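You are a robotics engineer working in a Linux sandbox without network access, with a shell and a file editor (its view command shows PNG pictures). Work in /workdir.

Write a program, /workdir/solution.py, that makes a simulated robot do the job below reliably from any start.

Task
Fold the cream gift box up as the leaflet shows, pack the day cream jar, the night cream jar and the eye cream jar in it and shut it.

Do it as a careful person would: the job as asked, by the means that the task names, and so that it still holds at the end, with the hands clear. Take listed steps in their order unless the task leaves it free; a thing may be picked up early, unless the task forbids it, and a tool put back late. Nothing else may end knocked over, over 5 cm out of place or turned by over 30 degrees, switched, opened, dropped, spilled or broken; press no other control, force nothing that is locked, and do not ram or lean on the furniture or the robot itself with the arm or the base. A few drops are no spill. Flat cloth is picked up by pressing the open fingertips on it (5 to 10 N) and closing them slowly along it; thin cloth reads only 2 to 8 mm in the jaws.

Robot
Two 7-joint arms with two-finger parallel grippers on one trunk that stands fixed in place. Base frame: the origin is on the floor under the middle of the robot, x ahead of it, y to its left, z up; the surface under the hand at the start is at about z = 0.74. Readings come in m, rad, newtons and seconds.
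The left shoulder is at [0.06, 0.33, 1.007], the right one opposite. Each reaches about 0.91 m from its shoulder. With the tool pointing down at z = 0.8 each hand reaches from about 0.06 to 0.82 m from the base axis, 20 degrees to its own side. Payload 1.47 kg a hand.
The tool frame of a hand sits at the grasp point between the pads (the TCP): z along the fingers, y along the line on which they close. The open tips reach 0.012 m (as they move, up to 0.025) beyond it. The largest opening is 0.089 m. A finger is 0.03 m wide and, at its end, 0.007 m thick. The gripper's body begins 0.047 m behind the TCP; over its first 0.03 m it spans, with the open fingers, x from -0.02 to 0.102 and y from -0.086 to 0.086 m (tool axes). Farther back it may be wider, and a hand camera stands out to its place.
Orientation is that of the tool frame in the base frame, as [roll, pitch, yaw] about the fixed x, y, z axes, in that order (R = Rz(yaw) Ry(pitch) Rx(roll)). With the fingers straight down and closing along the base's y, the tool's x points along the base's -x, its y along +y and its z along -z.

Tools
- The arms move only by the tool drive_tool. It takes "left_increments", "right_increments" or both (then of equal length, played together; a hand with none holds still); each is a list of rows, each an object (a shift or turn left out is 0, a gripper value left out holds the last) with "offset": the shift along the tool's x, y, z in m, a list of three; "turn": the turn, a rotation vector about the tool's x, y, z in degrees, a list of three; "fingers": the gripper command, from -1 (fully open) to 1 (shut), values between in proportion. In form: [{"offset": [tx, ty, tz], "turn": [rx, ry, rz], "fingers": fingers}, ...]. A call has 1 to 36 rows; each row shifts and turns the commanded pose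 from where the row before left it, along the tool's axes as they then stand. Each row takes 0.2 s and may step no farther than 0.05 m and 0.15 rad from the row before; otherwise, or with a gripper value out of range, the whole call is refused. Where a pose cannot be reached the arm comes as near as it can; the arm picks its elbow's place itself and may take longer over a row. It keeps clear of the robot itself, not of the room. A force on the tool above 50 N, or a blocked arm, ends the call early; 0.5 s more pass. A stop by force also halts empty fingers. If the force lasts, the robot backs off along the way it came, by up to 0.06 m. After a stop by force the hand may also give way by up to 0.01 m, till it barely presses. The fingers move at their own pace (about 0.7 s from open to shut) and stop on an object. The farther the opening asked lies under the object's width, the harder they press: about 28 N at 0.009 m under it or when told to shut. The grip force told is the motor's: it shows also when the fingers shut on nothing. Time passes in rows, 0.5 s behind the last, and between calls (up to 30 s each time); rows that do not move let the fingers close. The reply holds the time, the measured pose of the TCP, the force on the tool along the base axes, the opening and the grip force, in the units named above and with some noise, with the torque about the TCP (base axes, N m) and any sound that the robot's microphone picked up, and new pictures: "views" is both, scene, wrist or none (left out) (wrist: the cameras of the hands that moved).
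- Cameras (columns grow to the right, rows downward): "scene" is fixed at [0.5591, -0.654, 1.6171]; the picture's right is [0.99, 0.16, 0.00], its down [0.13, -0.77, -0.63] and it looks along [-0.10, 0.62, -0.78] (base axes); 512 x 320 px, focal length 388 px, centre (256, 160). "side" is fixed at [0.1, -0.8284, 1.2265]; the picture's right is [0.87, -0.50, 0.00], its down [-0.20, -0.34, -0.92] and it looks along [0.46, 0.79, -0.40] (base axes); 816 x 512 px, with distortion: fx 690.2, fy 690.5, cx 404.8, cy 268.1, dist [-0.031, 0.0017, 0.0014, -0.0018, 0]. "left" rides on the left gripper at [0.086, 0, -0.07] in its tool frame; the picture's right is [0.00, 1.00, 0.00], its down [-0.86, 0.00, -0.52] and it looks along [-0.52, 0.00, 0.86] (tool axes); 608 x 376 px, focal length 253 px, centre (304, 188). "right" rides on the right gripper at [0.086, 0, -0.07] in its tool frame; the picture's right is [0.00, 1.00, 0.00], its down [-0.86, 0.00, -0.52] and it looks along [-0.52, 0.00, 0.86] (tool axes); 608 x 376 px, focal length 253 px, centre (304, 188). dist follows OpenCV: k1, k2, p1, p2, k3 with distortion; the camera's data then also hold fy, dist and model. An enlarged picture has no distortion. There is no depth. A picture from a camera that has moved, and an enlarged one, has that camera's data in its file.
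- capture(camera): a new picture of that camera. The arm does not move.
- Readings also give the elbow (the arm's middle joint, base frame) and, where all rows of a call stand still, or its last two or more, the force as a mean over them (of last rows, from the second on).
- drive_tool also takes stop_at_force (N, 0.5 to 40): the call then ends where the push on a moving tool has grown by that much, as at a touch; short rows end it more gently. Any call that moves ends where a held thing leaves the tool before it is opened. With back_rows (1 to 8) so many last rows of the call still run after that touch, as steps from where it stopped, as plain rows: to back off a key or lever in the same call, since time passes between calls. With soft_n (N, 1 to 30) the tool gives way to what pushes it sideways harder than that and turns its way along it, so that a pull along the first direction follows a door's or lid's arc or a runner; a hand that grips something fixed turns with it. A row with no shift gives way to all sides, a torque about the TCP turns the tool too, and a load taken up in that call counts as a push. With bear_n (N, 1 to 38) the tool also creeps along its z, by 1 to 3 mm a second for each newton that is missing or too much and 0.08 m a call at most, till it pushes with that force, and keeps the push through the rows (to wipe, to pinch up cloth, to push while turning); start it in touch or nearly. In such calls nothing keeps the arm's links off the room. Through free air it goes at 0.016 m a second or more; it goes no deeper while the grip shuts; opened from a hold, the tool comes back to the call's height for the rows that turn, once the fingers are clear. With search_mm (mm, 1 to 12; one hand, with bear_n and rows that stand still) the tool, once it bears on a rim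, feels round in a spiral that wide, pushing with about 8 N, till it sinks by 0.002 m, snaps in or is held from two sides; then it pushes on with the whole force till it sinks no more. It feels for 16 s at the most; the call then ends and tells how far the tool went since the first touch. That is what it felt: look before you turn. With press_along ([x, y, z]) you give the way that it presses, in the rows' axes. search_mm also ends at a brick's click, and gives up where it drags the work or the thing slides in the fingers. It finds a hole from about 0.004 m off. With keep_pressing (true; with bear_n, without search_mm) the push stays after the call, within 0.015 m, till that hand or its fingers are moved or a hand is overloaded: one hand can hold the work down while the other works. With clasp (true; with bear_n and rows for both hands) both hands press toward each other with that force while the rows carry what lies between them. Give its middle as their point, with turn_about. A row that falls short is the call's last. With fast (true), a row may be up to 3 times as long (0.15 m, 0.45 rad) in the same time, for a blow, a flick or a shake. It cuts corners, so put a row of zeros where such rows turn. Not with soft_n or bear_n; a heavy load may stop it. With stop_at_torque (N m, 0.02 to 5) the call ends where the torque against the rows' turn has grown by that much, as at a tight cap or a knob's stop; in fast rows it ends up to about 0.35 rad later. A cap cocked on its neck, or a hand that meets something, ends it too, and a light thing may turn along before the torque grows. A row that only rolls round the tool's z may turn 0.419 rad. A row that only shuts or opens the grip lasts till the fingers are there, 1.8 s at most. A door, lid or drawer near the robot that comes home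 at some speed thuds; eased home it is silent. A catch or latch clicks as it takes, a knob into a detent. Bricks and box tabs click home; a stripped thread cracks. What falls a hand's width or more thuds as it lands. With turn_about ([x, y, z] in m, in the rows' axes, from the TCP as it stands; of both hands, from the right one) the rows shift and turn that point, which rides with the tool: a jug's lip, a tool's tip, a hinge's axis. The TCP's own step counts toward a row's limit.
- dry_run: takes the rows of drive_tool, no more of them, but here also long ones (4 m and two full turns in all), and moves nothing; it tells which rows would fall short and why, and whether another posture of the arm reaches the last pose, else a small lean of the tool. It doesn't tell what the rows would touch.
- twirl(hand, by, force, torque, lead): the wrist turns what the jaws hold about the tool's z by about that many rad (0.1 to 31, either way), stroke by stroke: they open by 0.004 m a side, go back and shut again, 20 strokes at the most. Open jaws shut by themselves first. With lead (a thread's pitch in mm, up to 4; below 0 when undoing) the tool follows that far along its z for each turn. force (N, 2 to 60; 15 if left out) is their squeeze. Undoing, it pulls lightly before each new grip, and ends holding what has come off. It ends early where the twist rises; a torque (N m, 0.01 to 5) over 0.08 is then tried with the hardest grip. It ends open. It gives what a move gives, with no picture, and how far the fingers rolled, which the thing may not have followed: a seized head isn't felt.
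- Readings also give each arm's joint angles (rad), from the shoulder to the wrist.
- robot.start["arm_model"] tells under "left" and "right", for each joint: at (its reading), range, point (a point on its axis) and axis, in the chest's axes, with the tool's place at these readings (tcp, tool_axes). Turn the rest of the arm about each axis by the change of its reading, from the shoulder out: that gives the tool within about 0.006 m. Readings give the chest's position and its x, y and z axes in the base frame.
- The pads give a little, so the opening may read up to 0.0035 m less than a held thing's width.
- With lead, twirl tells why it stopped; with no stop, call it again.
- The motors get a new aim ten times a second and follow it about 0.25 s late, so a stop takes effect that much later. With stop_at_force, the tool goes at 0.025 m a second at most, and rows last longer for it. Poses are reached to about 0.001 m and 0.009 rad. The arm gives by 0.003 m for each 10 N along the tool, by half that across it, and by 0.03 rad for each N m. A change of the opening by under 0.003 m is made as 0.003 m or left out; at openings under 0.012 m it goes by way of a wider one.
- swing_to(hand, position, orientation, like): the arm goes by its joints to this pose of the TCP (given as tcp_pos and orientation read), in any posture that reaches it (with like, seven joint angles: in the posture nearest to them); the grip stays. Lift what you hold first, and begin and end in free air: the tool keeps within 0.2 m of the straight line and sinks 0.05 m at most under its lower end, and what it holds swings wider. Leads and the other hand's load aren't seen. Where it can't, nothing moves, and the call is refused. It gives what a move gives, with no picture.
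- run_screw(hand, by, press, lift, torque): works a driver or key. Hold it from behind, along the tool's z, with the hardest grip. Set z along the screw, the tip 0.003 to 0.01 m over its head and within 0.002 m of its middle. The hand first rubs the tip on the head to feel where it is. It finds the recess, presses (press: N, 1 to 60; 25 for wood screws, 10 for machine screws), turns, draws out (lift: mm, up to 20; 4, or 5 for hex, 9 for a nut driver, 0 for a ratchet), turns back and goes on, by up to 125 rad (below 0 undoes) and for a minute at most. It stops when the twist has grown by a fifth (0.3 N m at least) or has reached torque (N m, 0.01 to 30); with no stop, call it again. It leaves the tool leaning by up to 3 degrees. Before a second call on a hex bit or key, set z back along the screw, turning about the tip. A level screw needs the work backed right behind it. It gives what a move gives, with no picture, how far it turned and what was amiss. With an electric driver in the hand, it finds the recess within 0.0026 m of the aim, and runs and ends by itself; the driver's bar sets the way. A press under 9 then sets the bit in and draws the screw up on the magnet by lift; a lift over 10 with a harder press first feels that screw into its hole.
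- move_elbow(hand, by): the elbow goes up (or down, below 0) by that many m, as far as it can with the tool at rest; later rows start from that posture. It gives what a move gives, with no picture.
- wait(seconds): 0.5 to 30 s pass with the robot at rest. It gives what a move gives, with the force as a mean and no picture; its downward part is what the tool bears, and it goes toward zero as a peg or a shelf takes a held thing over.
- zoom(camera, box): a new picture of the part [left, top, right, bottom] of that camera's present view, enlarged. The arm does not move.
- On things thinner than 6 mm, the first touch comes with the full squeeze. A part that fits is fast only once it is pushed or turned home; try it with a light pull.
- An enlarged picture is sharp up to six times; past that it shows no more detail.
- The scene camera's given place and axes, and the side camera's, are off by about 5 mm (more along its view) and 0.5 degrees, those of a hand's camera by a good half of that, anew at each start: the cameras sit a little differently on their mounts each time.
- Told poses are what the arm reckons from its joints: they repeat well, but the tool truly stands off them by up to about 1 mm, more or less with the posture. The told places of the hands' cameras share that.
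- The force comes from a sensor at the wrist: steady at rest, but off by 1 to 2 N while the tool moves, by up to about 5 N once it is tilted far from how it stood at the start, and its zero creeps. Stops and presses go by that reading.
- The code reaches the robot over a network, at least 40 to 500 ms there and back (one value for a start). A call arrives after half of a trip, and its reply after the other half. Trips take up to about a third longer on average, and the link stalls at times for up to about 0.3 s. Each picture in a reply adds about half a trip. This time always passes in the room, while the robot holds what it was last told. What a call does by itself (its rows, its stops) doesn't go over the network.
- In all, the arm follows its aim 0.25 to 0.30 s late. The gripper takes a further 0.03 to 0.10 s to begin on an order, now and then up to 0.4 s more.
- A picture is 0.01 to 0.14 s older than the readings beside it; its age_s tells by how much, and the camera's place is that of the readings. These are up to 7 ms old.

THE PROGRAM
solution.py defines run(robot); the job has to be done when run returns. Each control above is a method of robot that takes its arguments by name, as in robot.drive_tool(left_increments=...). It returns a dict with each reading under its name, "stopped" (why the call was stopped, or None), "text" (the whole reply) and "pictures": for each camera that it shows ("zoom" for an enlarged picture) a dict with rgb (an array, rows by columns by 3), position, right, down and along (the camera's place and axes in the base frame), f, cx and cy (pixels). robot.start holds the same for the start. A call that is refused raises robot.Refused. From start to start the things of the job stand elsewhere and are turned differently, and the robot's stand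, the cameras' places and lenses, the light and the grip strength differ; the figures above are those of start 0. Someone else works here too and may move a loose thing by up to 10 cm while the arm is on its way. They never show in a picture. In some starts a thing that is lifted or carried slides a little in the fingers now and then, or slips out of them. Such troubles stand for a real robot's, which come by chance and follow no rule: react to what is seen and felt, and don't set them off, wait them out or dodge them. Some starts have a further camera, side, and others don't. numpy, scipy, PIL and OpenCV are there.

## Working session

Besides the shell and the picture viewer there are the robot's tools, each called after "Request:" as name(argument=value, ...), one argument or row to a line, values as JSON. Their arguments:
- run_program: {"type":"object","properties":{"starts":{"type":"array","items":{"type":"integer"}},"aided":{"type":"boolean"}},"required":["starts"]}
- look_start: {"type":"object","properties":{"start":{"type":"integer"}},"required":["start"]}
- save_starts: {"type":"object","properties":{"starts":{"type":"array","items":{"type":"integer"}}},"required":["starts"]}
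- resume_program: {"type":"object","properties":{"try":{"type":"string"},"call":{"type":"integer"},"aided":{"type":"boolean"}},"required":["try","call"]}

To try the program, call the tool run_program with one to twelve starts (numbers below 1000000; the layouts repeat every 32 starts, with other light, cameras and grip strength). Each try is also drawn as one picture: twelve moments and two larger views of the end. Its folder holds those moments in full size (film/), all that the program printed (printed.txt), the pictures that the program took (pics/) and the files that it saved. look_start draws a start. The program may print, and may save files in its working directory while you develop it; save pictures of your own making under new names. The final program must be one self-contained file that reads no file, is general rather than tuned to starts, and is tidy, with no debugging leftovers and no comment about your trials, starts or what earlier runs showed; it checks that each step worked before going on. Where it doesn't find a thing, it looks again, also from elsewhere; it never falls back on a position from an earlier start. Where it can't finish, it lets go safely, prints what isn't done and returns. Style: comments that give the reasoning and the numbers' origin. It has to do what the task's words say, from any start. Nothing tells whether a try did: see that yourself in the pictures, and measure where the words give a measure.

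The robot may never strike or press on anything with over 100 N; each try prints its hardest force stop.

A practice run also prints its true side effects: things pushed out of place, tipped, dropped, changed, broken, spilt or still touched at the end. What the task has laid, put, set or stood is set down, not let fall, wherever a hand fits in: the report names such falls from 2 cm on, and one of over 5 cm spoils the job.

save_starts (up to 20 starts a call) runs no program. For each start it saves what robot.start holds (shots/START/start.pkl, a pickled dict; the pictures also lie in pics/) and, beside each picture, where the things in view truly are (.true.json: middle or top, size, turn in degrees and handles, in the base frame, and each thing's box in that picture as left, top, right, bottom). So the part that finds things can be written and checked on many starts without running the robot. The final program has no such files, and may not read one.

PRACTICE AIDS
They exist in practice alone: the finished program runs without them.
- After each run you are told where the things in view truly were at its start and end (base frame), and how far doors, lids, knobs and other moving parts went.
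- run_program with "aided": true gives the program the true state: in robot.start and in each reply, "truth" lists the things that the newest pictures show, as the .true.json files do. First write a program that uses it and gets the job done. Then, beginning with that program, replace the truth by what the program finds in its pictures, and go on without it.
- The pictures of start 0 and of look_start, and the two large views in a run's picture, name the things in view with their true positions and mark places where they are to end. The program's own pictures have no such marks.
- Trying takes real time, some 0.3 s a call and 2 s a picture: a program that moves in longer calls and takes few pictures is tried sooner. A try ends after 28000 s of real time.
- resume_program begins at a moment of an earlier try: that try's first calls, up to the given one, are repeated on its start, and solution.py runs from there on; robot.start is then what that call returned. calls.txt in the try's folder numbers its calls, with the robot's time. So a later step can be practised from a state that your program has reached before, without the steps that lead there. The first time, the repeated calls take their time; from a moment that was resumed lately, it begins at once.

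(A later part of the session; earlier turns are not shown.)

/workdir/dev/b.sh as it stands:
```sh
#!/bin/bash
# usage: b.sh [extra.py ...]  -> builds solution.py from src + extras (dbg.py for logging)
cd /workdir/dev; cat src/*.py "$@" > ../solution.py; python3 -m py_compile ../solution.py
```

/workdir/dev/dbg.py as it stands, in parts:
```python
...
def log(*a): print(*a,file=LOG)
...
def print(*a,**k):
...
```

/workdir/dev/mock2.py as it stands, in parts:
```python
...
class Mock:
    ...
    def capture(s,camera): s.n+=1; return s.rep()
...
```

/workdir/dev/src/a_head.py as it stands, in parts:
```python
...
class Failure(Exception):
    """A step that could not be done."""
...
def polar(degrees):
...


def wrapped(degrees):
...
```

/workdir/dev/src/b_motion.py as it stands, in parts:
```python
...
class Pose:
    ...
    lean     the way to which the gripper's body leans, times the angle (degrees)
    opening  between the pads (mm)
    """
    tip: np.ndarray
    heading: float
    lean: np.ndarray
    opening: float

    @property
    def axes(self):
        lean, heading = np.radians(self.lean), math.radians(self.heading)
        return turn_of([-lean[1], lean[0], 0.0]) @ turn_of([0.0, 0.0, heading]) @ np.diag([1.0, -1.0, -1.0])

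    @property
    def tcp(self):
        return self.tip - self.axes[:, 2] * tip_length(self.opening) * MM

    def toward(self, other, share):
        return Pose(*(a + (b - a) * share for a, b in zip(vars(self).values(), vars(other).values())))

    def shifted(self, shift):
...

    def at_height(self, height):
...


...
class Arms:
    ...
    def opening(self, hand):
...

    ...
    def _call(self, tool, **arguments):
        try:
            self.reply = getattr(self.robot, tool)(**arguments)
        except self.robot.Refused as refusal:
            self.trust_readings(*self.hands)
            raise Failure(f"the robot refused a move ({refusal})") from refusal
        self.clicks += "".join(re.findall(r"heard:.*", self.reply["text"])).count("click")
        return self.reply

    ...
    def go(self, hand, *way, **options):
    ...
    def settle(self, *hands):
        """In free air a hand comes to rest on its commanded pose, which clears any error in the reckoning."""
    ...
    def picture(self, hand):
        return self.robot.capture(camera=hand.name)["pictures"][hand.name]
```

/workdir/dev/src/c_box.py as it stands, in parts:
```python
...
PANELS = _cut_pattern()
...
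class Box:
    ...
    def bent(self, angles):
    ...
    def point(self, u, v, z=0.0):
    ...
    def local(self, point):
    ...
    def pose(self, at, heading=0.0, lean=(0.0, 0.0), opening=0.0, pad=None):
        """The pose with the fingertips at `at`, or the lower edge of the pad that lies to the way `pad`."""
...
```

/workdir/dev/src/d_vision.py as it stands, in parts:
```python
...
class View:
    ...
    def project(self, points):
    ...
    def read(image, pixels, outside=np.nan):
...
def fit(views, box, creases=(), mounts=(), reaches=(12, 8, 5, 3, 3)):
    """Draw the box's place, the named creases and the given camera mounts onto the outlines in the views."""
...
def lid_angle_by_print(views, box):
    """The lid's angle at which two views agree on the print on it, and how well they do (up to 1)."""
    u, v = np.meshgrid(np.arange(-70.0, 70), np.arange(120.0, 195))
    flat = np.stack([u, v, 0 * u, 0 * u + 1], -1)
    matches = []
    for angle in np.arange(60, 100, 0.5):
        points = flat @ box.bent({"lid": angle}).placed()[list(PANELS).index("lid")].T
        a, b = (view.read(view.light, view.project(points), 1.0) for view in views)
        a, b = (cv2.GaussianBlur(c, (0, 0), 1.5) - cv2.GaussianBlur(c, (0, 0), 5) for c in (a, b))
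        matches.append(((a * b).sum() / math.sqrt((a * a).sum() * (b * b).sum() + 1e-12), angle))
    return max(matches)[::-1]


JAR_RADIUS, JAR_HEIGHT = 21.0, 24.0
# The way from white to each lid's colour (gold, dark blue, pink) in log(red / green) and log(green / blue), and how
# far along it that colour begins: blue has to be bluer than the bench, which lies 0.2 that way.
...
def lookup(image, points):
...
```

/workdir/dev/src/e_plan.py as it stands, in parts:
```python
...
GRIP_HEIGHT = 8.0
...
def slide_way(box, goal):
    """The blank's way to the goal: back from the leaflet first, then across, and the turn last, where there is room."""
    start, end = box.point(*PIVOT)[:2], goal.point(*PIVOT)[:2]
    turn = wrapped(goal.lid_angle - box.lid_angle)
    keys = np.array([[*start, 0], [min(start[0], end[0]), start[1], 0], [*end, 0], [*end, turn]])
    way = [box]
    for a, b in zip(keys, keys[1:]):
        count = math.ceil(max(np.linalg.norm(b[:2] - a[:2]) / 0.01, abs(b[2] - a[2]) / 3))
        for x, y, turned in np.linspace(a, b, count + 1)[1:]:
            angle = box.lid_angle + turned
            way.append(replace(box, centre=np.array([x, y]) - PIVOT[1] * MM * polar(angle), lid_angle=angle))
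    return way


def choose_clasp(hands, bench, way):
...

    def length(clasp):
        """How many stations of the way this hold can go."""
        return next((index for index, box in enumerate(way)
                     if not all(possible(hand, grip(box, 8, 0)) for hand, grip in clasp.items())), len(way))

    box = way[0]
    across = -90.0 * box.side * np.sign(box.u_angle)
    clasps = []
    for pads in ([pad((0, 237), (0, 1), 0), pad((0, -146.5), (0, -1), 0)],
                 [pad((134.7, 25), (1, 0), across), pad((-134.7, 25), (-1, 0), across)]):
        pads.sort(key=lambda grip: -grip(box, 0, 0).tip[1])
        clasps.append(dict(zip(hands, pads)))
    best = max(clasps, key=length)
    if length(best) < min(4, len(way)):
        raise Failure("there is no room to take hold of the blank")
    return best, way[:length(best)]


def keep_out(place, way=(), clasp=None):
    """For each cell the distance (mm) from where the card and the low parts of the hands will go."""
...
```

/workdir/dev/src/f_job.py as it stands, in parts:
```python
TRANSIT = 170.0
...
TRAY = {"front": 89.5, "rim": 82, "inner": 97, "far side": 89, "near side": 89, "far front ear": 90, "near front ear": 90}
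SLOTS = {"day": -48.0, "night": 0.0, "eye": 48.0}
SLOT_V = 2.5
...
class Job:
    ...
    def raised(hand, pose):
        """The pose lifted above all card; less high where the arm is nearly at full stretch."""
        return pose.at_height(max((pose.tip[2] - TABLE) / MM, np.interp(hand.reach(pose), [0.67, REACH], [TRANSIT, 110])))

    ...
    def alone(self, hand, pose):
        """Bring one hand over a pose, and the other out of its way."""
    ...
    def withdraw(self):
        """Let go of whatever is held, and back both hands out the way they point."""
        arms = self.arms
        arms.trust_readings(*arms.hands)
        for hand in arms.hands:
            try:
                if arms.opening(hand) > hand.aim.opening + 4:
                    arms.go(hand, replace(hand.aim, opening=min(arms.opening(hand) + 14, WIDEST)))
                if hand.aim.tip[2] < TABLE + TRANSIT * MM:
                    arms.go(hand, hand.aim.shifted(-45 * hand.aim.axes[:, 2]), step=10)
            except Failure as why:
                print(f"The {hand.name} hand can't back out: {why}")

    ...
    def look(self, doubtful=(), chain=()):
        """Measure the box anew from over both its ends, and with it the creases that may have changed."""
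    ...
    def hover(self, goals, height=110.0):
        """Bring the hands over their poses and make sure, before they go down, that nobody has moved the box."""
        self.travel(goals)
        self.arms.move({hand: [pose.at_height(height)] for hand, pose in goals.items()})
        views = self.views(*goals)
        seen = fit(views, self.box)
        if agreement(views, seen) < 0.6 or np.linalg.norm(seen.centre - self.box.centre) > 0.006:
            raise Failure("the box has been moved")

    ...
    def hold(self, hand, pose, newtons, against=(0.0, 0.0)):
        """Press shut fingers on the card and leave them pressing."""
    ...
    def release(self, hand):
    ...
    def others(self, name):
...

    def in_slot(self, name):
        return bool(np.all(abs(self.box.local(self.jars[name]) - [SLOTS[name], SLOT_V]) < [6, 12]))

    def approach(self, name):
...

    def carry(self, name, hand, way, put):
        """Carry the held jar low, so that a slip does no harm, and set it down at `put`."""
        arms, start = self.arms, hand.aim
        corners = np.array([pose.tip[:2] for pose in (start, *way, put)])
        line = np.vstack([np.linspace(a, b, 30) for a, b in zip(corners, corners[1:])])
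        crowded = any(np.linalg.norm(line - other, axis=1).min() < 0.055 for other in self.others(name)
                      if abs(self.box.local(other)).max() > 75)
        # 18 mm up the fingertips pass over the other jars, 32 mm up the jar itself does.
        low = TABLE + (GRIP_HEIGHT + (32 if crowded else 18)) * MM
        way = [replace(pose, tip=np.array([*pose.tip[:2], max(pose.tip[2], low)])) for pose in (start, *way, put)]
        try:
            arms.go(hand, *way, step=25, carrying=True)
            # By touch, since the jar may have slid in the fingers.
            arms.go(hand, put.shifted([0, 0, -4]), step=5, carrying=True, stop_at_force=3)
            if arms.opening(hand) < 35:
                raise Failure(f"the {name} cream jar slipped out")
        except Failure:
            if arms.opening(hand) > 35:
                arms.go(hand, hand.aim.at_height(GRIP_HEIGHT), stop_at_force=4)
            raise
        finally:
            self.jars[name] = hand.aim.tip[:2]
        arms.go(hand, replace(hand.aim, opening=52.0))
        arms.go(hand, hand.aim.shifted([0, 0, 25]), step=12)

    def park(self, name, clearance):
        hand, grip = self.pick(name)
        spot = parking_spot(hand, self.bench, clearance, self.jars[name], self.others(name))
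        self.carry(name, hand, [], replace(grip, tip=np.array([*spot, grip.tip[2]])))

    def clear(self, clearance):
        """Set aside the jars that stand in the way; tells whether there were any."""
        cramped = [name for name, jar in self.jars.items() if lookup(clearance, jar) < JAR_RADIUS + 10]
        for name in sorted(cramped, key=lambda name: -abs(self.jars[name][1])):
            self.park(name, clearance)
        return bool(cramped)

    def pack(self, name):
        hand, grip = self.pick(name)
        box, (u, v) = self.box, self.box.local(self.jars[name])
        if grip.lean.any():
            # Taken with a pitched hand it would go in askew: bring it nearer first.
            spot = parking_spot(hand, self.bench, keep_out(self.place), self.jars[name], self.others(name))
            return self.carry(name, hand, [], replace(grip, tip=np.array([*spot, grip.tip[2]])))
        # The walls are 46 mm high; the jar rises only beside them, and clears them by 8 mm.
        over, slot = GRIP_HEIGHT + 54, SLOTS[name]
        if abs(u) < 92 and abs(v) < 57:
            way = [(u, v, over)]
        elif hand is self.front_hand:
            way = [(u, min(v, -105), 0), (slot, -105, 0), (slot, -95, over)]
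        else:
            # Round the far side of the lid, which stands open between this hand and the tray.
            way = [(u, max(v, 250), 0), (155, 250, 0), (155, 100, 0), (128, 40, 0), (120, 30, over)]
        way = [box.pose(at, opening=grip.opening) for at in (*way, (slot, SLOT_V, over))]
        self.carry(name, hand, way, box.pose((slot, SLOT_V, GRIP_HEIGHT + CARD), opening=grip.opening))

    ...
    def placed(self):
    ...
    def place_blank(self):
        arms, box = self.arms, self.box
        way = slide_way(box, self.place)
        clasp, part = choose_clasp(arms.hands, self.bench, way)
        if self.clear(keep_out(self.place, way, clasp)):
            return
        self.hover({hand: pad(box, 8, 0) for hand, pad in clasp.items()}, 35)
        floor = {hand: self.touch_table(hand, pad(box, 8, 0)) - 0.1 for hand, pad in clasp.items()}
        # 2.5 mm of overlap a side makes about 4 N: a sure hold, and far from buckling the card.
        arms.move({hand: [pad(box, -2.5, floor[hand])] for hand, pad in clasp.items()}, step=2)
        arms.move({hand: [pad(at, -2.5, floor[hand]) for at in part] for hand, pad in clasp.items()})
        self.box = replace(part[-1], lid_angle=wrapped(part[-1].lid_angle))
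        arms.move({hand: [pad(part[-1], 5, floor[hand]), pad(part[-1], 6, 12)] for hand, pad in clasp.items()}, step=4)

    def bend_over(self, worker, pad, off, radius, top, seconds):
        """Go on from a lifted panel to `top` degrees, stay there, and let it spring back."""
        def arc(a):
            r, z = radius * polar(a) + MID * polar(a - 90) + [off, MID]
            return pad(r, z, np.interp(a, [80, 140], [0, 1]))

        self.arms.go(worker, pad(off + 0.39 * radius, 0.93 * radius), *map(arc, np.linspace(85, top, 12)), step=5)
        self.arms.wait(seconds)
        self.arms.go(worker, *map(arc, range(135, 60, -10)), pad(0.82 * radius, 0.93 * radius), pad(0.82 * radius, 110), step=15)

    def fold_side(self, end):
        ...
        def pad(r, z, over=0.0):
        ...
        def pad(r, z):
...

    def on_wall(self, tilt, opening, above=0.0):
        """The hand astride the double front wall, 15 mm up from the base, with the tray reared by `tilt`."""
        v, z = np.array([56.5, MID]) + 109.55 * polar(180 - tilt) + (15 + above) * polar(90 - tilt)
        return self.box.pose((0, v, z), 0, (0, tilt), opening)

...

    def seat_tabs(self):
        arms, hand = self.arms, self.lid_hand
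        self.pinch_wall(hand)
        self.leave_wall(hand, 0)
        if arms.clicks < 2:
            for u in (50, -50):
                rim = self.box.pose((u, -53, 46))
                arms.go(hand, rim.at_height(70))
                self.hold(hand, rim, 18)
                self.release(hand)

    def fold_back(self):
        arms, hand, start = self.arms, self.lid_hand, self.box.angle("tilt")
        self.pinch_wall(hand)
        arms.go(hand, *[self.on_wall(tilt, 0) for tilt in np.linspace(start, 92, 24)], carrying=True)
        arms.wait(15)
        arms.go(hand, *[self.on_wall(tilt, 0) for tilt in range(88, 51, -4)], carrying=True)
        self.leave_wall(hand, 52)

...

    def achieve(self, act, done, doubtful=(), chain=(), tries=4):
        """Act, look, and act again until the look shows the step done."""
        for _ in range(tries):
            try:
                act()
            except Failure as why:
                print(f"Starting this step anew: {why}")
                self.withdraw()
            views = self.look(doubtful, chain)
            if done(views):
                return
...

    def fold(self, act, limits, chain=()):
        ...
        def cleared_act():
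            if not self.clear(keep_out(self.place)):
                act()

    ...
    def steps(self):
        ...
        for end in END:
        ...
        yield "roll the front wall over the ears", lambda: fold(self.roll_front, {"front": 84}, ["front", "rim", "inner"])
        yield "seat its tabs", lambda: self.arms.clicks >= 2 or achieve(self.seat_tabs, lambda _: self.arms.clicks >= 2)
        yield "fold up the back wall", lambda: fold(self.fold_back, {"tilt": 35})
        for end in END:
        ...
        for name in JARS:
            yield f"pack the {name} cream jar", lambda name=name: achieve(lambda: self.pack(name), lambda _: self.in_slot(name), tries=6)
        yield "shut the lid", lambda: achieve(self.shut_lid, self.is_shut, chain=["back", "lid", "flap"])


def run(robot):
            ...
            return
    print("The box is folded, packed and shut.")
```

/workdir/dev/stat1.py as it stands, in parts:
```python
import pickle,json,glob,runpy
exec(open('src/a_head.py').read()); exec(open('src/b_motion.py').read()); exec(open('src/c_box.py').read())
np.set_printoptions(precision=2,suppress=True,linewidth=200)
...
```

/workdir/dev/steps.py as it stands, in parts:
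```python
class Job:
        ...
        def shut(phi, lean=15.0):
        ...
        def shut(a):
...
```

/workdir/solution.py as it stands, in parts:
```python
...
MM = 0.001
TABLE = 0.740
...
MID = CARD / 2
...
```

```bash
cd /workdir/dev; python3 - <<'EOF'
p='src/f_job.py'; s=open(p).read()
def rep(a,b,n=1):
    global s
    assert s.count(a)==n,(a,s.count(a))
    s=s.replace(a,b)
rep('SLOTS = {"day": -48.0, "night": 0.0, "eye": 48.0}','SLOTS = {"day": -52.0, "night": 0.0, "eye": 52.0}')
rep('''        views = self.views(*goals)
        seen = fit(views, self.box)
''','''        self.arms.settle(*goals)
        views = self.views(*goals)
        seen = fit(views, self.box)
''')
rep('pad(0.82 * radius, 0.93 * radius), pad(0.82 * radius, 110), step=15)','pad(0.82 * radius, 0.93 * radius),\n                     pad(0.9 * radius, 60), pad(1.7 * radius, 110), step=15)')
# jars
rep('''    def in_slot(self, name):
        return bool(np.all(abs(self.box.local(self.jars[name]) - [SLOTS[name], SLOT_V]) < [6, 12]))
''','''    def in_tray(self, jar):
        return self.box.angle("front") > 84 and bool(np.all(abs(self.box.local(jar)) < [92, 57]))

    def in_slot(self, name):
        return bool(np.all(abs(self.box.local(self.jars[name]) - [SLOTS[name], SLOT_V]) < [8, 12]))
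''')
a=s.index('    def carry(self'); b=s.index('    def park(self')
s=s[:a]+'''    def set_down(self, hand, put):
        """Lower the held jar by touch, since it may have slid in the fingers."""
        for aside in (0, 7, -7, 14):
            # By more than the 16 mm that the pads overlap it can't have slid: then it has met another jar.
            self.arms.go(hand, replace(put, tip=np.array([*put.tip[:2], hand.aim.tip[2]])).shifted(self.box.way(aside, 0)))
            self.arms.go(hand, put.shifted(self.box.way(aside, 0, -4)), step=5, carrying=True, stop_at_force=3)
            if hand.aim.tip[2] < put.tip[2] + 0.018:
                return
            self.arms.go(hand, hand.aim.shifted([0, 0, 8]), carrying=True)
        raise Failure("there is no room to set the jar down")

    def carry(self, name, hand, way, put):
        """Carry the held jar low, so that a slip does no harm, and set it down at `put`."""
        arms, start = self.arms, hand.aim
        way = [start, *(way or [put])]
        line = np.vstack([np.linspace(a.tip[:2], b.tip[:2], 30) for a, b in zip(way, way[1:])])
        crowded = any(np.linalg.norm(line - other, axis=1).min() < 0.055 for other in self.others(name) if not self.in_tray(other))
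        # 18 mm up the fingertips pass over the other jars, 32 mm up the jar itself does.
        low = GRIP_HEIGHT + (32 if crowded else 18)
        try:
            arms.go(hand, *[pose.at_height(max(pose.height, low)) for pose in way], step=25, carrying=True)
            self.set_down(hand, put)
            if arms.opening(hand) < 35:
                raise Failure(f"the {name} cream jar slipped out")
        except Failure:
            if arms.opening(hand) > 35:
                arms.go(hand, hand.aim.at_height(GRIP_HEIGHT), stop_at_force=4)
            raise
        finally:
            self.jars[name] = hand.aim.tip[:2]
        arms.go(hand, replace(hand.aim, opening=52.0))
        arms.go(hand, hand.aim.shifted([0, 0, 25]), step=12)

'''+s[b:]
rep('''if lookup(clearance, jar) < JAR_RADIUS + 10]''','''if lookup(clearance, jar) < JAR_RADIUS + 10 and not self.in_tray(jar)]''')
rep('''clears them by 8 mm.
        over, slot = GRIP_HEIGHT + 54, SLOTS[name]
        if abs(u) < 92 and abs(v) < 57:''','''clears them by 6 mm.
        over, slot = GRIP_HEIGHT + 52, SLOTS[name]
        if self.in_tray(self.jars[name]):''')
rep('pose.at_height(max((pose.tip[2] - TABLE) / MM, np.interp','pose.at_height(max(pose.height, np.interp')
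rep('if hand.aim.tip[2] < TABLE + TRANSIT * MM:','if hand.aim.height < TRANSIT:')
a=s.index('    def on_wall(self'); b=s.index('    def seat_tabs(self')
s=s[:a]+'''    def on_wall(self, tilt, above=None, box=None):
        """The hand pinching the double front wall 15 mm up from the base, with the tray reared by `tilt`.

        With `above` it is open and that much farther up the wall: wide where the tilt is a little in
        doubt, narrow where jars may stand behind the wall.
        """
        v, z = np.array([56.5, MID]) + 109.55 * polar(180 - tilt) + (15 + (above or 0)) * polar(90 - tilt)
        return (box or self.box).pose((0, v, z), 0, (0, tilt), 0 if above is None else np.interp(tilt, [0, 30], [32, 40]))

    def pinch_wall(self, hand):
        arms, tilt = self.arms, self.box.angle("tilt")
        start = self.on_wall(tilt, 90)
        self.alone(hand, start)
        self.hover({hand: start}, start.height)
        arms.go(hand, self.on_wall(tilt, 45))
        arms.go(hand, self.on_wall(tilt, 0), step=10)
        arms.go(hand, self.on_wall(tilt))
        # Two walls with the ears between them are 10 mm thick.
        if not 7 < arms.opening(hand) < 13:
            raise Failure("the front wall isn't in the fingers")

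    def leave_wall(self, hand, tilt):
        self.arms.go(hand, self.on_wall(tilt, 0))
        self.arms.go(hand, self.on_wall(tilt, 50), step=10)
        self.box = self.box.bent({"tilt": tilt})

    def drag_tray(self):
        """Slide the box to its place by the front wall."""
        hand, tilt, way = self.lid_hand, self.box.angle("tilt"), slide_way(self.box, self.place)
        if self.clear(keep_out(self.place, way, {})):
            return
        self.pinch_wall(hand)
        self.arms.go(hand, *[self.on_wall(tilt, box=box) for box in way], carrying=True)
        self.box = way[-1]
        self.leave_wall(hand, tilt)

    def put_back(self):
        """If the box has strayed so far that the hands would lack reach or room, bring it back; tells whether it had."""
        box = self.box
        if np.all(abs(self.place.local(box.centre)) < [25, 40]) and abs(wrapped(box.lid_angle - self.place.lid_angle)) < 12:
            return False
        if box.angle("front") < 10:
            self.place_blank()
        elif box.angle("front") > 84 and box.angle("back") + box.angle("lid") < 100:
            self.drag_tray()
        else:
            return False  # with the front wall half up or the lid half down it offers no hold
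        return True

'''+s[b:]
rep('self.on_wall(tilt, 0) for tilt','self.on_wall(tilt) for tilt',3)
rep('''        self.box = replace(part[-1], lid_angle=wrapped(part[-1].lid_angle))
''','''        self.box = part[-1]
''')
rep('''chain=(), tries=4):''','''chain=(), tries=6):''')
rep('''        for _ in range(tries):
            try:
                act()
''','''        for attempt in range(tries):
            try:
                if not (attempt < 3 and self.put_back()):
                    act()
''')
rep('if not self.clear(keep_out(self.place)):','if not self.clear(keep_out(self.box)):')
rep('{"tilt": 35}','{"tilt": 42}')
rep('lambda _: self.in_slot(name), tries=6)','lambda _: self.in_slot(name), tries=7)')
open(p,'w').write(s)

p='src/e_plan.py'; s=open(p).read()
rep('''lid_angle=angle))
    return way''','''lid_angle=wrapped(angle)))
    return way''')
rep('''    clasps = []
    for pads in ([pad((0, 237), (0, 1), 0), pad((0, -146.5), (0, -1), 0)],
                 [pad((134.7, 25), (1, 0), across), pad((-134.7, 25), (-1, 0), across)]):
        pads.sort(key=lambda grip: -grip(box, 0, 0).tip[1])
        clasps.append(dict(zip(hands, pads)))
    best = max(clasps, key=length)
''','''    pairs = [[pad((0, 237), (0, 1), 0), pad((0, -146.5), (0, -1), 0)]]
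    if max(box.angle("far side"), box.angle("near side")) < 5:
        pairs.append([pad((134.7, 25), (1, 0), across), pad((-134.7, 25), (-1, 0), across)])
    best = max((dict(zip(hands, sorted(pads, key=lambda grip: -grip(box, 0, 0).tip[1]))) for pads in pairs), key=length)
''')
open(p,'w').write(s)

p='src/b_motion.py'; s=open(p).read()
rep('''    def toward(self''','''    @property
    def height(self):
        return (self.tip[2] - TABLE) / MM

    def toward(self''')
open(p,'w').write(s)

p='src/d_vision.py'; s=open(p).read()
a=s.index('    matches = []\n    for angle in np.arange(60'); b=s.index('JAR_RADIUS, JAR_HEIGHT')
s=s[:a]+'''    matches = []
    for angle in np.arange(60, 100, 0.5):
        points = flat @ box.bent({"lid": angle}).placed()[list(PANELS).index("lid")].T
        a, b = (view.read(view.light, view.project(points), 1.0) for view in views)
        a, b = (cv2.GaussianBlur(c, (0, 0), 1.5) - cv2.GaussianBlur(c, (0, 0), 5) for c in (a, b))
        # The cameras stand apart along v, so height shows along v alone; across, allow 2 mm for their mounts.
        matches.append((cv2.matchTemplate(a, b[:, 2:-2], cv2.TM_CCORR_NORMED).max(), angle))
    return max(matches)[::-1]


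'''+s[b:]
open(p,'w').write(s)
EOF
sed -i 's/for self.box in//' src/f_job.py; python3 mock2.py 99 46 | cut -c1-200; python3 vt9.py 2>&1 | tail -12
```

```text
46 lay the blank square   t=92 hands 73 knuckle1/knuckle-1/40 | table 35 left/carrier-1 | card 32 left/carrier-1/inner/40 | reach 705 left/42
46 fold up the far side   t=148 hands 15 body/carrier2-1/72 | table 32 left/carrier1 | card 31 left/carrier1/base/66 | reach 709 right/74
46 fold up the near side  t=202 hands 12 body/knuckle1/92 | table 30 left/carrier-1 | card 12 left/body/far back ear/85 | reach 646 left/97
46 fold in the front ears t=242 hands 23 body/body/114 | table 25 left/carrier-1 | card 1 right/carrier-1/far front ear/108 | reach 662 right/102
46 fold in the back ears  t=283 hands 23 body/body/135 | table 25 right/carrier1 | card 2 left/carrier1/near back ear/135 | reach 686 left/123
46 fold up the front wall t=322 hands 38 knuckle1/plate-1/156 | table 22 right/carrier1 | card 27 left/carrier-1/base/147 | reach 603 left/142
46 roll the front wall ov t=379 hands 8 knuckle1/knuckle-1/185 | table 24 left/carrier-1 | card -8 right/carrier21/inner/177 | reach 603 left/163
46 seat its tabs          t=403 hands 127 knuckle1/knuckle-1/191 | table 54 left/carrier-1 | card 7 left/carrier-1/rim/199 | reach 678 left/202
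46 fold up the back wall  t=450 hands 127 knuckle1/knuckle-1/207 | table 54 left/carrier-1 | card 7 left/carrier-1/rim/215 | reach 678 left/207
46 fold the far lid wing  t=502 hands 16 body/body/236 | table 34 left/carrier-1 | card 11 left/cam/far side/234 | reach 694 left/225
46 fold the near lid wing t=552 hands 7 body/block/256 | table 34 left/carrier1 | card 11 left/cam/near side/254 | reach 689 right/246
46 fold the lid flap      t=594 hands 14 knuckle1/knuckle-1/275 | table 29 left/carrier-1 | card 12 right/body/rim/270 | reach 622 right/283
46 set the tray down      t=619 hands 127 knuckle1/knuckle-1/300 | table 54 left/carrier-1 | card -12 left/knuckle-1/front/297 | reach 678 left/300
46 pack the day cream jar t=648 hands 127 knuckle1/knuckle-1/317 | table 45 left/carrier-1 | card 3 left/carrier1/rim/314 | reach 710 left/311
46 pack the night cream j t=674 hands 127 knuckle1/knuckle-1/319 | table 45 right/carrier-1 | card 3 right/carrier1/rim/330 | reach 604 right/332
46 pack the eye cream jar t=700 hands 127 knuckle1/knuckle-1/349 | table 45 right/carrier-1 | card 3 right/carrier1/rim/346 | reach 648 right/348
46 shut the lid           t=742 hands 13 plate1/plate-1/365 | table 52 right/knuckle1 | card -2 left/carrier-1/flap/359 | reach 603 left/370
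[[10.0, -219.0], [136.0, -84.0], [156.0, 10.0], [142.0, 170.0], [10.0, 286.0], [-10.0, 286.0], [-142.0, 170.0], [-156.0, -6.0], [-136.0, -84.0], [-10.0, -219.0]]
Box(centre=array([ 0.6 , -0.03]), lid_angle=np.float64(101.72531260148878), side=1, angles={}) {'left': array([-2.53,  1.09,  3.59, -0.04,  0.16,  0.02]), 'right': array([-1.01, -1.04, -3.95, -0.03,  0.04, -0.05])}
016 43 [569.91 -38.9 ] {'far side': np.float64(81.2)} 1.00 0.6s 
024 176 [567.22 -39.91] {'front': np.float64(90.0), 'rim': 82, 'inner': 97} 1.00 0.5s 
024 193 [567.67 -37.3 ] {'tilt': np.float64(47.4)} 1.00 0.6s 
025 240 [562.47 -39.39] {'near wing': np.float64(100.0)} 0.99 0.6s 
026 273 [561.66 -40.2 ] {'tilt': np.float64(0.0), 'back': np.float64(43.9)} 1.00 0.6s 
026 333 [563.16 -44.28] {'back': 90, 'lid': 90} 1.00 0.3s (np.float64(94.0), np.float32(0.95458347))
025 329 [559.47 -44.71] {'back': np.float64(41.2), 'lid': np.float64(66.0)} 0.91 1.2s (np.float64(60.5), np.float32(0.23729387))
019 116 [573.47 -39.01] {'front': np.float64(0.0)} 0.96 0.6s 
019 152 [567.93 -39.18] {'front': np.float64(48.2), 'rim': np.float64(72.0), 'inner': np.float64(12.0)} 0.96 2.5s 
021 164 [567.7  -38.13] {'front': np.float64(50.1), 'rim': np.float64(36.0), 'inner': np.float64(2.0)} 0.87 2.1s 
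020 158 [568.07 -38.14] {'front': np.float64(48.7), 'rim': np.float64(32.0), 'inner': np.float64(60.0)} 0.97 2.2s 
```

```bash
cd /workdir/dev; python3 - <<'EOF'
p='src/f_job.py'; s=open(p).read()
def rep(a,b,n=1):
    global s
    assert s.count(a)==n,(a,s.count(a))
    s=s.replace(a,b)
a=s.index('    def seat_tabs(self'); b=s.index('    def fold_back(self')
s=s[:a]+'''    def press_tabs(self):
        arms, hand = self.arms, self.lid_hand
        self.pinch_wall(hand)
        self.leave_wall(hand, 0)
        if arms.clicks < 2:
            for u in (50, -50):
                rim = self.box.pose((u, -53, 46))
                arms.go(hand, rim.at_height(70))
                self.hold(hand, rim, 18)
                self.release(hand)

    def seat_tabs(self):
        """Each tab clicks as it enters its slot. Silence alone is no reason to give up a wall that is seen to stand."""
        if self.arms.clicks < 2:
            try:
                self.achieve(self.press_tabs, lambda _: self.arms.clicks >= 2, tries=3)
            except Failure:
                self.look(["front"], ["front", "rim", "inner"])
                if self.box.angle("front") < 84:
                    raise

'''+s[b:]
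rep('''lambda: self.arms.clicks >= 2 or achieve(self.seat_tabs, lambda _: self.arms.clicks >= 2)''','self.seat_tabs')
rep('''    print("The box is folded, packed and shut.")''','''    print("The box is folded, packed and shut." + " Its tabs weren't heard to click home." * (job.arms.clicks < 2))''')
open(p,'w').write(s)
p='src/b_motion.py'; s=open(p).read()
rep('''        return self.robot.capture(camera=hand.name)["pictures"][hand.name]''','''        return self._call("capture", camera=hand.name)["pictures"][hand.name]''')
rep('''            self.reply = getattr(self.robot, tool)(**arguments)
''','''            self.reply = {**self.reply, **getattr(self.robot, tool)(**arguments)}
''')
open(p,'w').write(s)
EOF
cat > shove.py <<'EOF'

SHOVES={3:(45,-70,10),6:(-30,85,-15),10:(40,80,15),15:(-30,-90,-10),17:(30,60,0)}
_steps0=Job.steps
def _shoved(self):
    for i,(what,how) in enumerate(_steps0(self)):
        def go(i=i,how=how):
            if i==1: log('  capture keys',[k for k in self.arms.robot.capture(camera='left') if 'left' in k or k in('stopped','time_s')])
            if i in SHOVES:
                u,v,a=SHOVES[i]; old,box=self.place,self.box
                self.place=replace(old,centre=old.point(u,v)[:2],lid_angle=old.lid_angle+a)
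                for _ in range(3):
                    try: self.put_back()
                    except Failure as e: log('  shove failed',e); self.withdraw(); break
                    if np.linalg.norm(self.box.centre-box.centre)>.03: break
                log('  shoved to',self.box.centre*1000,self.box.lid_angle)
                self.place,self.box=old,box
            how()
        yield what,go
Job.steps=_shoved
EOF
./b.sh shove.py dbg.py; python3 mock2.py 99 46 | tail -3 | cut -c1-150
```

```text
46 pack the eye cream jar t=700 hands 127 knuckle1/knuckle-1/349 | table 45 right/carrier-1 | card 3 right/carrier1/rim/346 | reach 648 right/348
46 shut the lid           t=742 hands 13 plate1/plate-1/365 | table 52 right/knuckle1 | card -2 left/carrier-1/flap/359 | reach 603 left/370
[[10.0, -219.0], [136.0, -84.0], [156.0, 10.0], [142.0, 170.0], [10.0, 286.0], [-10.0, 286.0], [-142.0, 170.0], [-156.0, -6.0], [-136.0, -84.0], [-10.
```

Request:
run_program(
  starts=[1,2,4,7],
  aided=true,
)

```text
start 1: the program ran to its end; ended at 1312 s after 716 calls; force stops 0; side effects: none; picture: runs/036_start1/film.png
truly, at the start (base frame, m): cream gift box middle [0.586, -0.01, 0.741], turned 20.0 degrees; day cream jar middle [0.436, 0.35, 0.752], turned -78.0 degrees; cream gift box inside top [0.586, -0.008, 0.743], turned 20.0 degrees; night cream jar middle [0.532, -0.241, 0.752], turned 76.0 degrees; eye cream jar middle [0.697, -0.158, 0.752], turned 126.0 degrees; cream gift box left front ear middle [0.507, -0.124, 0.741], turned to -0.0 degrees (shut 90.0, open 0.0); cream gift box left side middle [0.48, -0.048, 0.741], turned to 0.0 degrees (shut 90.0, open 0.0); cream gift box lid flap middle [0.512, 0.197, 0.741], turned to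 0.0 degrees (shut 90.0, open 0.0); cream gift box left lid wing middle [0.438, 0.1, 0.741], turned to 0.0 degrees (shut 90.0, open 0.0); cream gift box lid middle [0.535, 0.132, 0.741], turned to -0.0 degrees (shut 90.0, open 0.0); cream gift box inner wall middle [0.63, -0.13, 0.741], turned to 0.0 degrees (shut 90.0, open 0.0); cream gift box wall top middle [0.621, -0.107, 0.741], turned to -0.0 degrees (shut 90.0, open 0.0); cream gift box left back ear middle [0.454, 0.025, 0.741], turned to 0.0 degrees (shut 90.0, open 0.0); cream gift box front wall middle [0.613, -0.084, 0.741], turned to -0.0 degrees (shut 90.0, open 0.0); cream gift box back wall middle [0.56, 0.064, 0.741], turned to -0.0 degrees (shut 90.0, open 0.0); cream gift box right lid wing middle [0.631, 0.169, 0.741], turned to 0.0 degrees (shut 90.0, open 0.0)
truly, at the end (base frame, m): cream gift box middle [0.518, -0.037, 0.741], turned 0.0 degrees; day cream jar middle [0.468, -0.042, 0.755], turned -78.0 degrees; cream gift box inside top [0.518, -0.035, 0.743], turned 0.0 degrees; night cream jar middle [0.521, -0.036, 0.755], turned 34.0 degrees; eye cream jar middle [0.57, -0.037, 0.755], turned 126.0 degrees; cream gift box wall top middle [0.518, -0.09, 0.785], turned to 85.6 degrees (shut 90.0, open 0.0); cream gift box lid flap middle [0.518, -0.082, 0.772], turned to 88.3 degrees (shut 90.0, open 0.0); cream gift box front wall middle [0.518, -0.094, 0.763], turned to 89.3 degrees (shut 90.0, open 0.0); cream gift box right front ear middle [0.583, -0.09, 0.763], turned to 89.5 degrees (shut 90.0, open 0.0); cream gift box inner wall middle [0.518, -0.086, 0.764], turned to 93.4 degrees (shut 90.0, open 0.0); cream gift box lid middle [0.518, -0.029, 0.787], turned to 90.7 degrees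 (shut 90.0, open 0.0); cream gift box back wall middle [0.518, 0.021, 0.763], turned to 86.8 degrees (shut 90.0, open 0.0); cream gift box right back ear middle [0.585, 0.017, 0.763], turned to 89.3 degrees (shut 90.0, open 0.0); cream gift box left front ear middle [0.454, -0.091, 0.763], turned to 89.5 degrees (shut 90.0, open 0.0); cream gift box right lid wing middle [0.605, -0.032, 0.771], turned to 90.9 degrees (shut 90.0, open 0.0); cream gift box right side middle [0.61, -0.036, 0.763], turned to 89.1 degrees (shut 90.0, open 0.0)
truly, parts that move: cream gift box left front ear turns from 90 (shut) to 0 (open) degrees: -0 at the start, -21.1 to 169.9 on the way, 89.5 at the end; cream gift box left side turns from 90 (shut) to 0 (open) degrees: 0 at the start, 0 to 143.5 on the way, 88.9 at the end; cream gift box lid flap turns from 90 (shut) to 0 (open) degrees: 0 at the start, 0 to 141.1 on the way, 88.3 at the end; cream gift box left lid wing turns from 90 (shut) to 0 (open) degrees: 0 at the start, 0 to 153.5 on the way, 91.4 at the end; cream gift box lid turns from 90 (shut) to 0 (open) degrees: -0 at the start, -0.2 to 91.6 on the way, 90.7 at the end; cream gift box inner wall turns from 90 (shut) to 0 (open) degrees: 0 at the start, -1.5 to 108.6 on the way, 93.4 at the end; cream gift box wall top turns from 90 (shut) to 0 (open) degrees: -0 at the start, -0 to 97.6 on the way, 85.6 at the end; cream gift box left back ear turns from 90 (shut) to 0 (open) degrees: 0 at the start, -21.1 to 169.3 on the way, 89.3 at the end
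Starting this step anew: the box has been moved
Starting this step anew: the box has been moved
Starting this step anew: the box has been moved
Starting this step anew: the box has been moved
The box is folded, packed and shut.

start 2: the program ran to its end; ended at 996 s after 539 calls; force stops 1, the hardest at 50 N; side effects: none; picture: runs/036_start2/film.png
truly, at the start (base frame, m): cream gift box middle [0.524, 0.054, 0.741], turned -120.0 degrees; day cream jar middle [0.545, 0.281, 0.752], turned 172.0 degrees; cream gift box inside top [0.525, 0.053, 0.743], turned -120.0 degrees; night cream jar middle [0.403, -0.204, 0.752], turned -106.0 degrees; eye cream jar middle [0.614, -0.222, 0.752], turned -151.0 degrees; cream gift box wall top middle [0.435, 0.106, 0.741], turned to -0.0 degrees (shut 90.0, open 0.0); cream gift box inner wall middle [0.414, 0.118, 0.741], turned to 0.0 degrees (shut 90.0, open 0.0); cream gift box front wall middle [0.456, 0.093, 0.741], turned to -0.0 degrees (shut 90.0, open 0.0); cream gift box left front ear middle [0.512, 0.192, 0.741], turned to -0.0 degrees (shut 90.0, open 0.0); cream gift box left side middle [0.581, 0.151, 0.741], turned to 0.0 degrees (shut 90.0, open 0.0); cream gift box right front ear middle [0.397, -0.003, 0.741], turned to -0.0 degrees (shut 90.0, open 0.0); cream gift box right side middle [0.467, -0.044, 0.741], turned to 0.0 degrees (shut 90.0, open 0.0); cream gift box back wall middle [0.591, 0.014, 0.741], turned to -0.0 degrees (shut 90.0, open 0.0); cream gift box left back ear middle [0.648, 0.112, 0.741], turned to 0.0 degrees (shut 90.0, open 0.0); cream gift box right back ear middle [0.534, -0.083, 0.741], turned to 0.0 degrees (shut 90.0, open 0.0); cream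 gift box lid middle [0.654, -0.023, 0.741], turned to -0.0 degrees (shut 90.0, open 0.0)
truly, at the end (base frame, m): cream gift box middle [0.519, 0.039, 0.741], turned 179.0 degrees; day cream jar middle [0.584, 0.364, 0.752], turned 171.0 degrees; cream gift box inside top [0.519, 0.037, 0.743], turned 179.0 degrees; night cream jar middle [0.43, -0.379, 0.752], turned -106.0 degrees; eye cream jar middle [0.621, -0.29, 0.752], turned -145.0 degrees; cream gift box inner wall middle [0.52, 0.099, 0.787], turned to 58.6 degrees (shut 90.0, open 0.0); cream gift box wall top middle [0.52, 0.121, 0.779], turned to 56.5 degrees (shut 90.0, open 0.0); cream gift box front wall middle [0.52, 0.109, 0.759], turned to 52.2 degrees (shut 90.0, open 0.0); cream gift box left front ear middle [0.586, 0.093, 0.765], turned to 85.5 degrees (shut 90.0, open 0.0); cream gift box lid middle [0.516, -0.112, 0.742], turned to -0.0 degrees (shut 90.0, open 0.0); cream gift box lid flap middle [0.515, -0.181, 0.742], turned to -0.0 degrees (shut 90.0, open 0.0); cream gift box right front ear middle [0.454, 0.094, 0.765], turned to 87.6 degrees (shut 90.0, open 0.0); cream gift box left back ear middle [0.587, -0.017, 0.765], turned to 85.1 degrees (shut 90.0, open 0.0); cream gift box left lid wing middle [0.619, -0.116, 0.742], turned to 0.0 degrees (shut 90.0, open 0.0); cream gift box back wall middle [0.518, -0.039, 0.742], turned to 0.0 degrees (shut 90.0, open 0.0); cream gift box left side middle [0.612, 0.038, 0.763], turned to 84.6 degrees (shut 90.0, open 0.0)
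truly, parts that move: cream gift box wall top turns from 90 (shut) to 0 (open) degrees: -0 at the start, -0 to 97.6 on the way, 56.5 at the end; cream gift box inner wall turns from 90 (shut) to 0 (open) degrees: 0 at the start, -1.4 to 100.9 on the way, 58.6 at the end; cream gift box front wall turns from 90 (shut) to 0 (open) degrees: -0 at the start, -0 to 90.9 on the way, 52.2 at the end; cream gift box left front ear turns from 90 (shut) to 0 (open) degrees: -0 at the start, -10.9 to 168.4 on the way, 85.5 at the end; cream gift box left side turns from 90 (shut) to 0 (open) degrees: 0 at the start, 0 to 139.6 on the way, 84.6 at the end; cream gift box right front ear turns from 90 (shut) to 0 (open) degrees: -0 at the start, -20.1 to 171.8 on the way, 87.6 at the end; cream gift box right side turns from 90 (shut) to 0 (open) degrees: 0 at the start, 0 to 143.1 on the way, 85.8 at the end; cream gift box back wall turns from 90 (shut) to 0 (open) degrees: -0 at the start, -0 to 0.7 on the way, 0 at the end
Starting this step anew: the box has been moved
Starting this step anew: the box has been moved
Starting this step anew: stopped in row 3 (left hand): the force on the tool passed its limit at 50 N (the readings are from after the stop); the commanded pose is now the measured one
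Stopped, because it wouldn't come right. Not done: roll the front wall over the ears; seat its tabs; fold up the back wall; fold the far lid wing; fold the near lid wing; fold the lid flap; set the tray down; pack the day cream jar; pack the night cream jar; pack the eye cream jar; shut the lid.

start 4: the program ran to its end; ended at 1479 s after 828 calls; force stops 0; side effects: none; picture: runs/036_start4/film.png
truly, at the start (base frame, m): cream gift box middle [0.505, 0.132, 0.741], turned 141.0 degrees; day cream jar middle [0.512, 0.379, 0.752], turned -144.0 degrees; cream gift box inside top [0.504, 0.131, 0.743], turned 141.0 degrees; night cream jar middle [0.637, -0.219, 0.752], turned 55.0 degrees; eye cream jar middle [0.475, -0.136, 0.752], turned 68.0 degrees; cream gift box right side middle [0.417, 0.203, 0.741], turned to 0.0 degrees (shut 90.0, open 0.0); cream gift box left lid wing middle [0.488, -0.052, 0.741], turned to 0.0 degrees (shut 90.0, open 0.0); cream gift box right front ear middle [0.468, 0.266, 0.741], turned to -0.0 degrees (shut 90.0, open 0.0); cream gift box lid flap middle [0.366, -0.039, 0.741], turned to 0.0 degrees (shut 90.0, open 0.0); cream gift box right back ear middle [0.368, 0.143, 0.741], turned to 0.0 degrees (shut 90.0, open 0.0); cream gift box lid middle [0.41, 0.015, 0.741], turned to -0.0 degrees (shut 90.0, open 0.0); cream gift box left back ear middle [0.544, 0.001, 0.741], turned to 0.0 degrees (shut 90.0, open 0.0); cream gift box front wall middle [0.554, 0.193, 0.741], turned to -0.0 degrees (shut 90.0, open 0.0); cream gift box back wall middle [0.456, 0.071, 0.741], turned to -0.0 degrees (shut 90.0, open 0.0); cream gift box wall top middle [0.57, 0.212, 0.741], turned to -0.0 degrees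 (shut 90.0, open 0.0); cream gift box right lid wing middle [0.328, 0.077, 0.741], turned to 0.0 degrees (shut 90.0, open 0.0)
truly, at the end (base frame, m): cream gift box middle [0.537, -0.02, 0.741], turned 180.0 degrees; day cream jar middle [0.489, -0.023, 0.755], turned -144.0 degrees; cream gift box inside top [0.537, -0.021, 0.743], turned 180.0 degrees; night cream jar middle [0.534, -0.02, 0.755], turned 67.0 degrees; eye cream jar middle [0.588, -0.021, 0.755], turned 65.0 degrees; cream gift box lid middle [0.537, -0.027, 0.784], turned to 92.9 degrees (shut 90.0, open 0.0); cream gift box back wall middle [0.536, -0.077, 0.763], turned to 87.0 degrees (shut 90.0, open 0.0); cream gift box right back ear middle [0.469, -0.073, 0.763], turned to 89.3 degrees (shut 90.0, open 0.0); cream gift box left back ear middle [0.604, -0.074, 0.763], turned to 89.3 degrees (shut 90.0, open 0.0); cream gift box wall top middle [0.537, 0.034, 0.785], turned to 84.6 degrees (shut 90.0, open 0.0); cream gift box right lid wing middle [0.45, -0.024, 0.769], turned to 90.2 degrees (shut 90.0, open 0.0); cream gift box left lid wing middle [0.624, -0.025, 0.769], turned to 89.8 degrees (shut 90.0, open 0.0); cream gift box front wall middle [0.537, 0.037, 0.763], turned to 89.3 degrees (shut 90.0, open 0.0); cream gift box lid flap middle [0.537, 0.026, 0.767], turned to 86.5 degrees (shut 90.0, open 0.0); cream gift box inner wall middle [0.537, 0.03, 0.764], turned to 94.4 degrees (shut 90.0, open 0.0); cream gift box right side middle [0.445, -0.019, 0.763], turned to 89.1 degrees (shut 90.0, open 0.0)
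truly, parts that move: cream gift box right side turns from 90 (shut) to 0 (open) degrees: 0 at the start, 0 to 142.8 on the way, 89.1 at the end; cream gift box left lid wing turns from 90 (shut) to 0 (open) degrees: 0 at the start, 0 to 151.1 on the way, 89.8 at the end; cream gift box right front ear turns from 90 (shut) to 0 (open) degrees: -0 at the start, -19.4 to 170.6 on the way, 89.5 at the end; cream gift box lid flap turns from 90 (shut) to 0 (open) degrees: 0 at the start, 0 to 141.3 on the way, 86.5 at the end; cream gift box right back ear turns from 90 (shut) to 0 (open) degrees: 0 at the start, -19.3 to 171.1 on the way, 89.3 at the end; cream gift box lid turns from 90 (shut) to 0 (open) degrees: -0 at the start, -0.3 to 92.9 on the way, 92.9 at the end; cream gift box left back ear turns from 90 (shut) to 0 (open) degrees: 0 at the start, -9.5 to 168.8 on the way, 89.3 at the end; cream gift box front wall turns from 90 (shut) to 0 (open) degrees: -0 at the start, -0 to 90.5 on the way, 89.3 at the end
Starting this step anew: the box has been moved
Starting this step anew: the box has been moved
Starting this step anew: the box has been moved
Starting this step anew: there is no room to set the jar down
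Starting this step anew: stopped in row 7 (right hand): the held thing left the tool; the commanded pose is now the measured one
Starting this step anew: the box has been moved
Starting this step anew: the night cream jar isn't to be seen standing on the bench
Starting this step anew: the night cream jar isn't to be seen standing on the bench
The box is folded, packed and shut.

start 7: the program ran to its end; ended at 1353 s after 785 calls; force stops 0; side effects: none; picture: runs/036_start7/film.png
truly, at the start (base frame, m): cream gift box middle [0.562, -0.123, 0.741], turned -82.0 degrees; day cream jar middle [0.553, 0.148, 0.752], turned 99.0 degrees; cream gift box inside top [0.563, -0.123, 0.743], turned -82.0 degrees; night cream jar middle [0.769, -0.343, 0.752], turned -16.0 degrees; eye cream jar middle [0.555, -0.32, 0.752], turned -147.0 degrees; cream gift box right front ear middle [0.497, -0.245, 0.741], turned to -0.0 degrees (shut 90.0, open 0.0); cream gift box inner wall middle [0.435, -0.14, 0.741], turned to -0.0 degrees (shut 90.0, open 0.0); cream gift box wall top middle [0.459, -0.136, 0.741], turned to -0.0 degrees (shut 90.0, open 0.0); cream gift box front wall middle [0.484, -0.133, 0.741], turned to -0.0 degrees (shut 90.0, open 0.0); cream gift box left front ear middle [0.467, -0.021, 0.741], turned to -0.0 degrees (shut 90.0, open 0.0); cream gift box right side middle [0.577, -0.235, 0.741], turned to 0.0 degrees (shut 90.0, open 0.0); cream gift box left side middle [0.547, -0.011, 0.741], turned to 0.0 degrees (shut 90.0, open 0.0); cream gift box right back ear middle [0.653, -0.225, 0.741], turned to 0.0 degrees (shut 90.0, open 0.0); cream gift box left back ear middle [0.624, -0.001, 0.741], turned to 0.0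 degrees (shut 90.0, open 0.0); cream gift box back wall middle [0.639, -0.113, 0.741], turned to -0.0 degrees (shut 90.0, open 0.0)
truly, at the end (base frame, m): cream gift box middle [0.523, -0.018, 0.741], turned 1.0 degrees; day cream jar middle [0.468, -0.022, 0.755], turned 99.0 degrees; cream gift box inside top [0.523, -0.017, 0.743], turned 1.0 degrees; night cream jar middle [0.523, -0.022, 0.755], turned -15.0 degrees; eye cream jar middle [0.577, -0.02, 0.755], turned -147.0 degrees; cream gift box lid flap middle [0.522, 0.041, 0.882], turned to 72.0 degrees (shut 90.0, open 0.0); cream gift box lid middle [0.522, 0.061, 0.826], turned to 43.4 degrees (shut 90.0, open 0.0); cream gift box right lid wing middle [0.609, 0.047, 0.828], turned to 89.9 degrees (shut 90.0, open 0.0); cream gift box left lid wing middle [0.435, 0.045, 0.828], turned to 89.3 degrees (shut 90.0, open 0.0); cream gift box wall top middle [0.523, -0.072, 0.784], turned to 91.2 degrees (shut 90.0, open 0.0); cream gift box back wall middle [0.522, 0.052, 0.758], turned to 50.9 degrees (shut 90.0, open 0.0); cream gift box front wall middle [0.523, -0.075, 0.763], turned to 89.3 degrees (shut 90.0, open 0.0); cream gift box right back ear middle [0.59, 0.037, 0.763], turned to 86.1 degrees (shut 90.0, open 0.0); cream gift box inner wall middle [0.523, -0.068, 0.763], turned to 87.9 degrees (shut 90.0, open 0.0); cream gift box right front ear middle [0.588, -0.071, 0.763], turned to 89.5 degrees (shut 90.0, open 0.0); cream gift box left back ear middle [0.455, 0.035, 0.763], turned to 88.6 degrees (shut 90.0, open 0.0)
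truly, parts that move: cream gift box right front ear turns from 90 (shut) to 0 (open) degrees: -0 at the start, -10.9 to 165.8 on the way, 89.5 at the end; cream gift box inner wall turns from 90 (shut) to 0 (open) degrees: -0 at the start, -1.5 to 108.1 on the way, 87.9 at the end; cream gift box wall top turns from 90 (shut) to 0 (open) degrees: -0 at the start, -0 to 98 on the way, 91.2 at the end; cream gift box front wall turns from 90 (shut) to 0 (open) degrees: -0 at the start, -0 to 90.5 on the way, 89.3 at the end; cream gift box left front ear turns from 90 (shut) to 0 (open) degrees: -0 at the start, -20.8 to 172 on the way, 89.5 at the end; cream gift box right side turns from 90 (shut) to 0 (open) degrees: 0 at the start, 0 to 139.6 on the way, 89.1 at the end; cream gift box left side turns from 90 (shut) to 0 (open) degrees: 0 at the start, 0 to 143.4 on the way, 89.2 at the end; cream gift box right back ear turns from 90 (shut) to 0 (open) degrees: 0 at the start, -10.9 to 165.8 on the way, 86.1 at the end
Starting this step anew: the box has been moved
Starting this step anew: the box has been moved
Starting this step anew: the box has been moved
Starting this step anew: the box has been moved
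Starting this step anew: the lid has come down on a wall
Starting this step anew: the lid has come down on a wall
Starting this step anew: the lid has come down on a wall
Starting this step anew: the lid has come down on a wall
Stopped, because it wouldn't come right. Not done: shut the lid.
```

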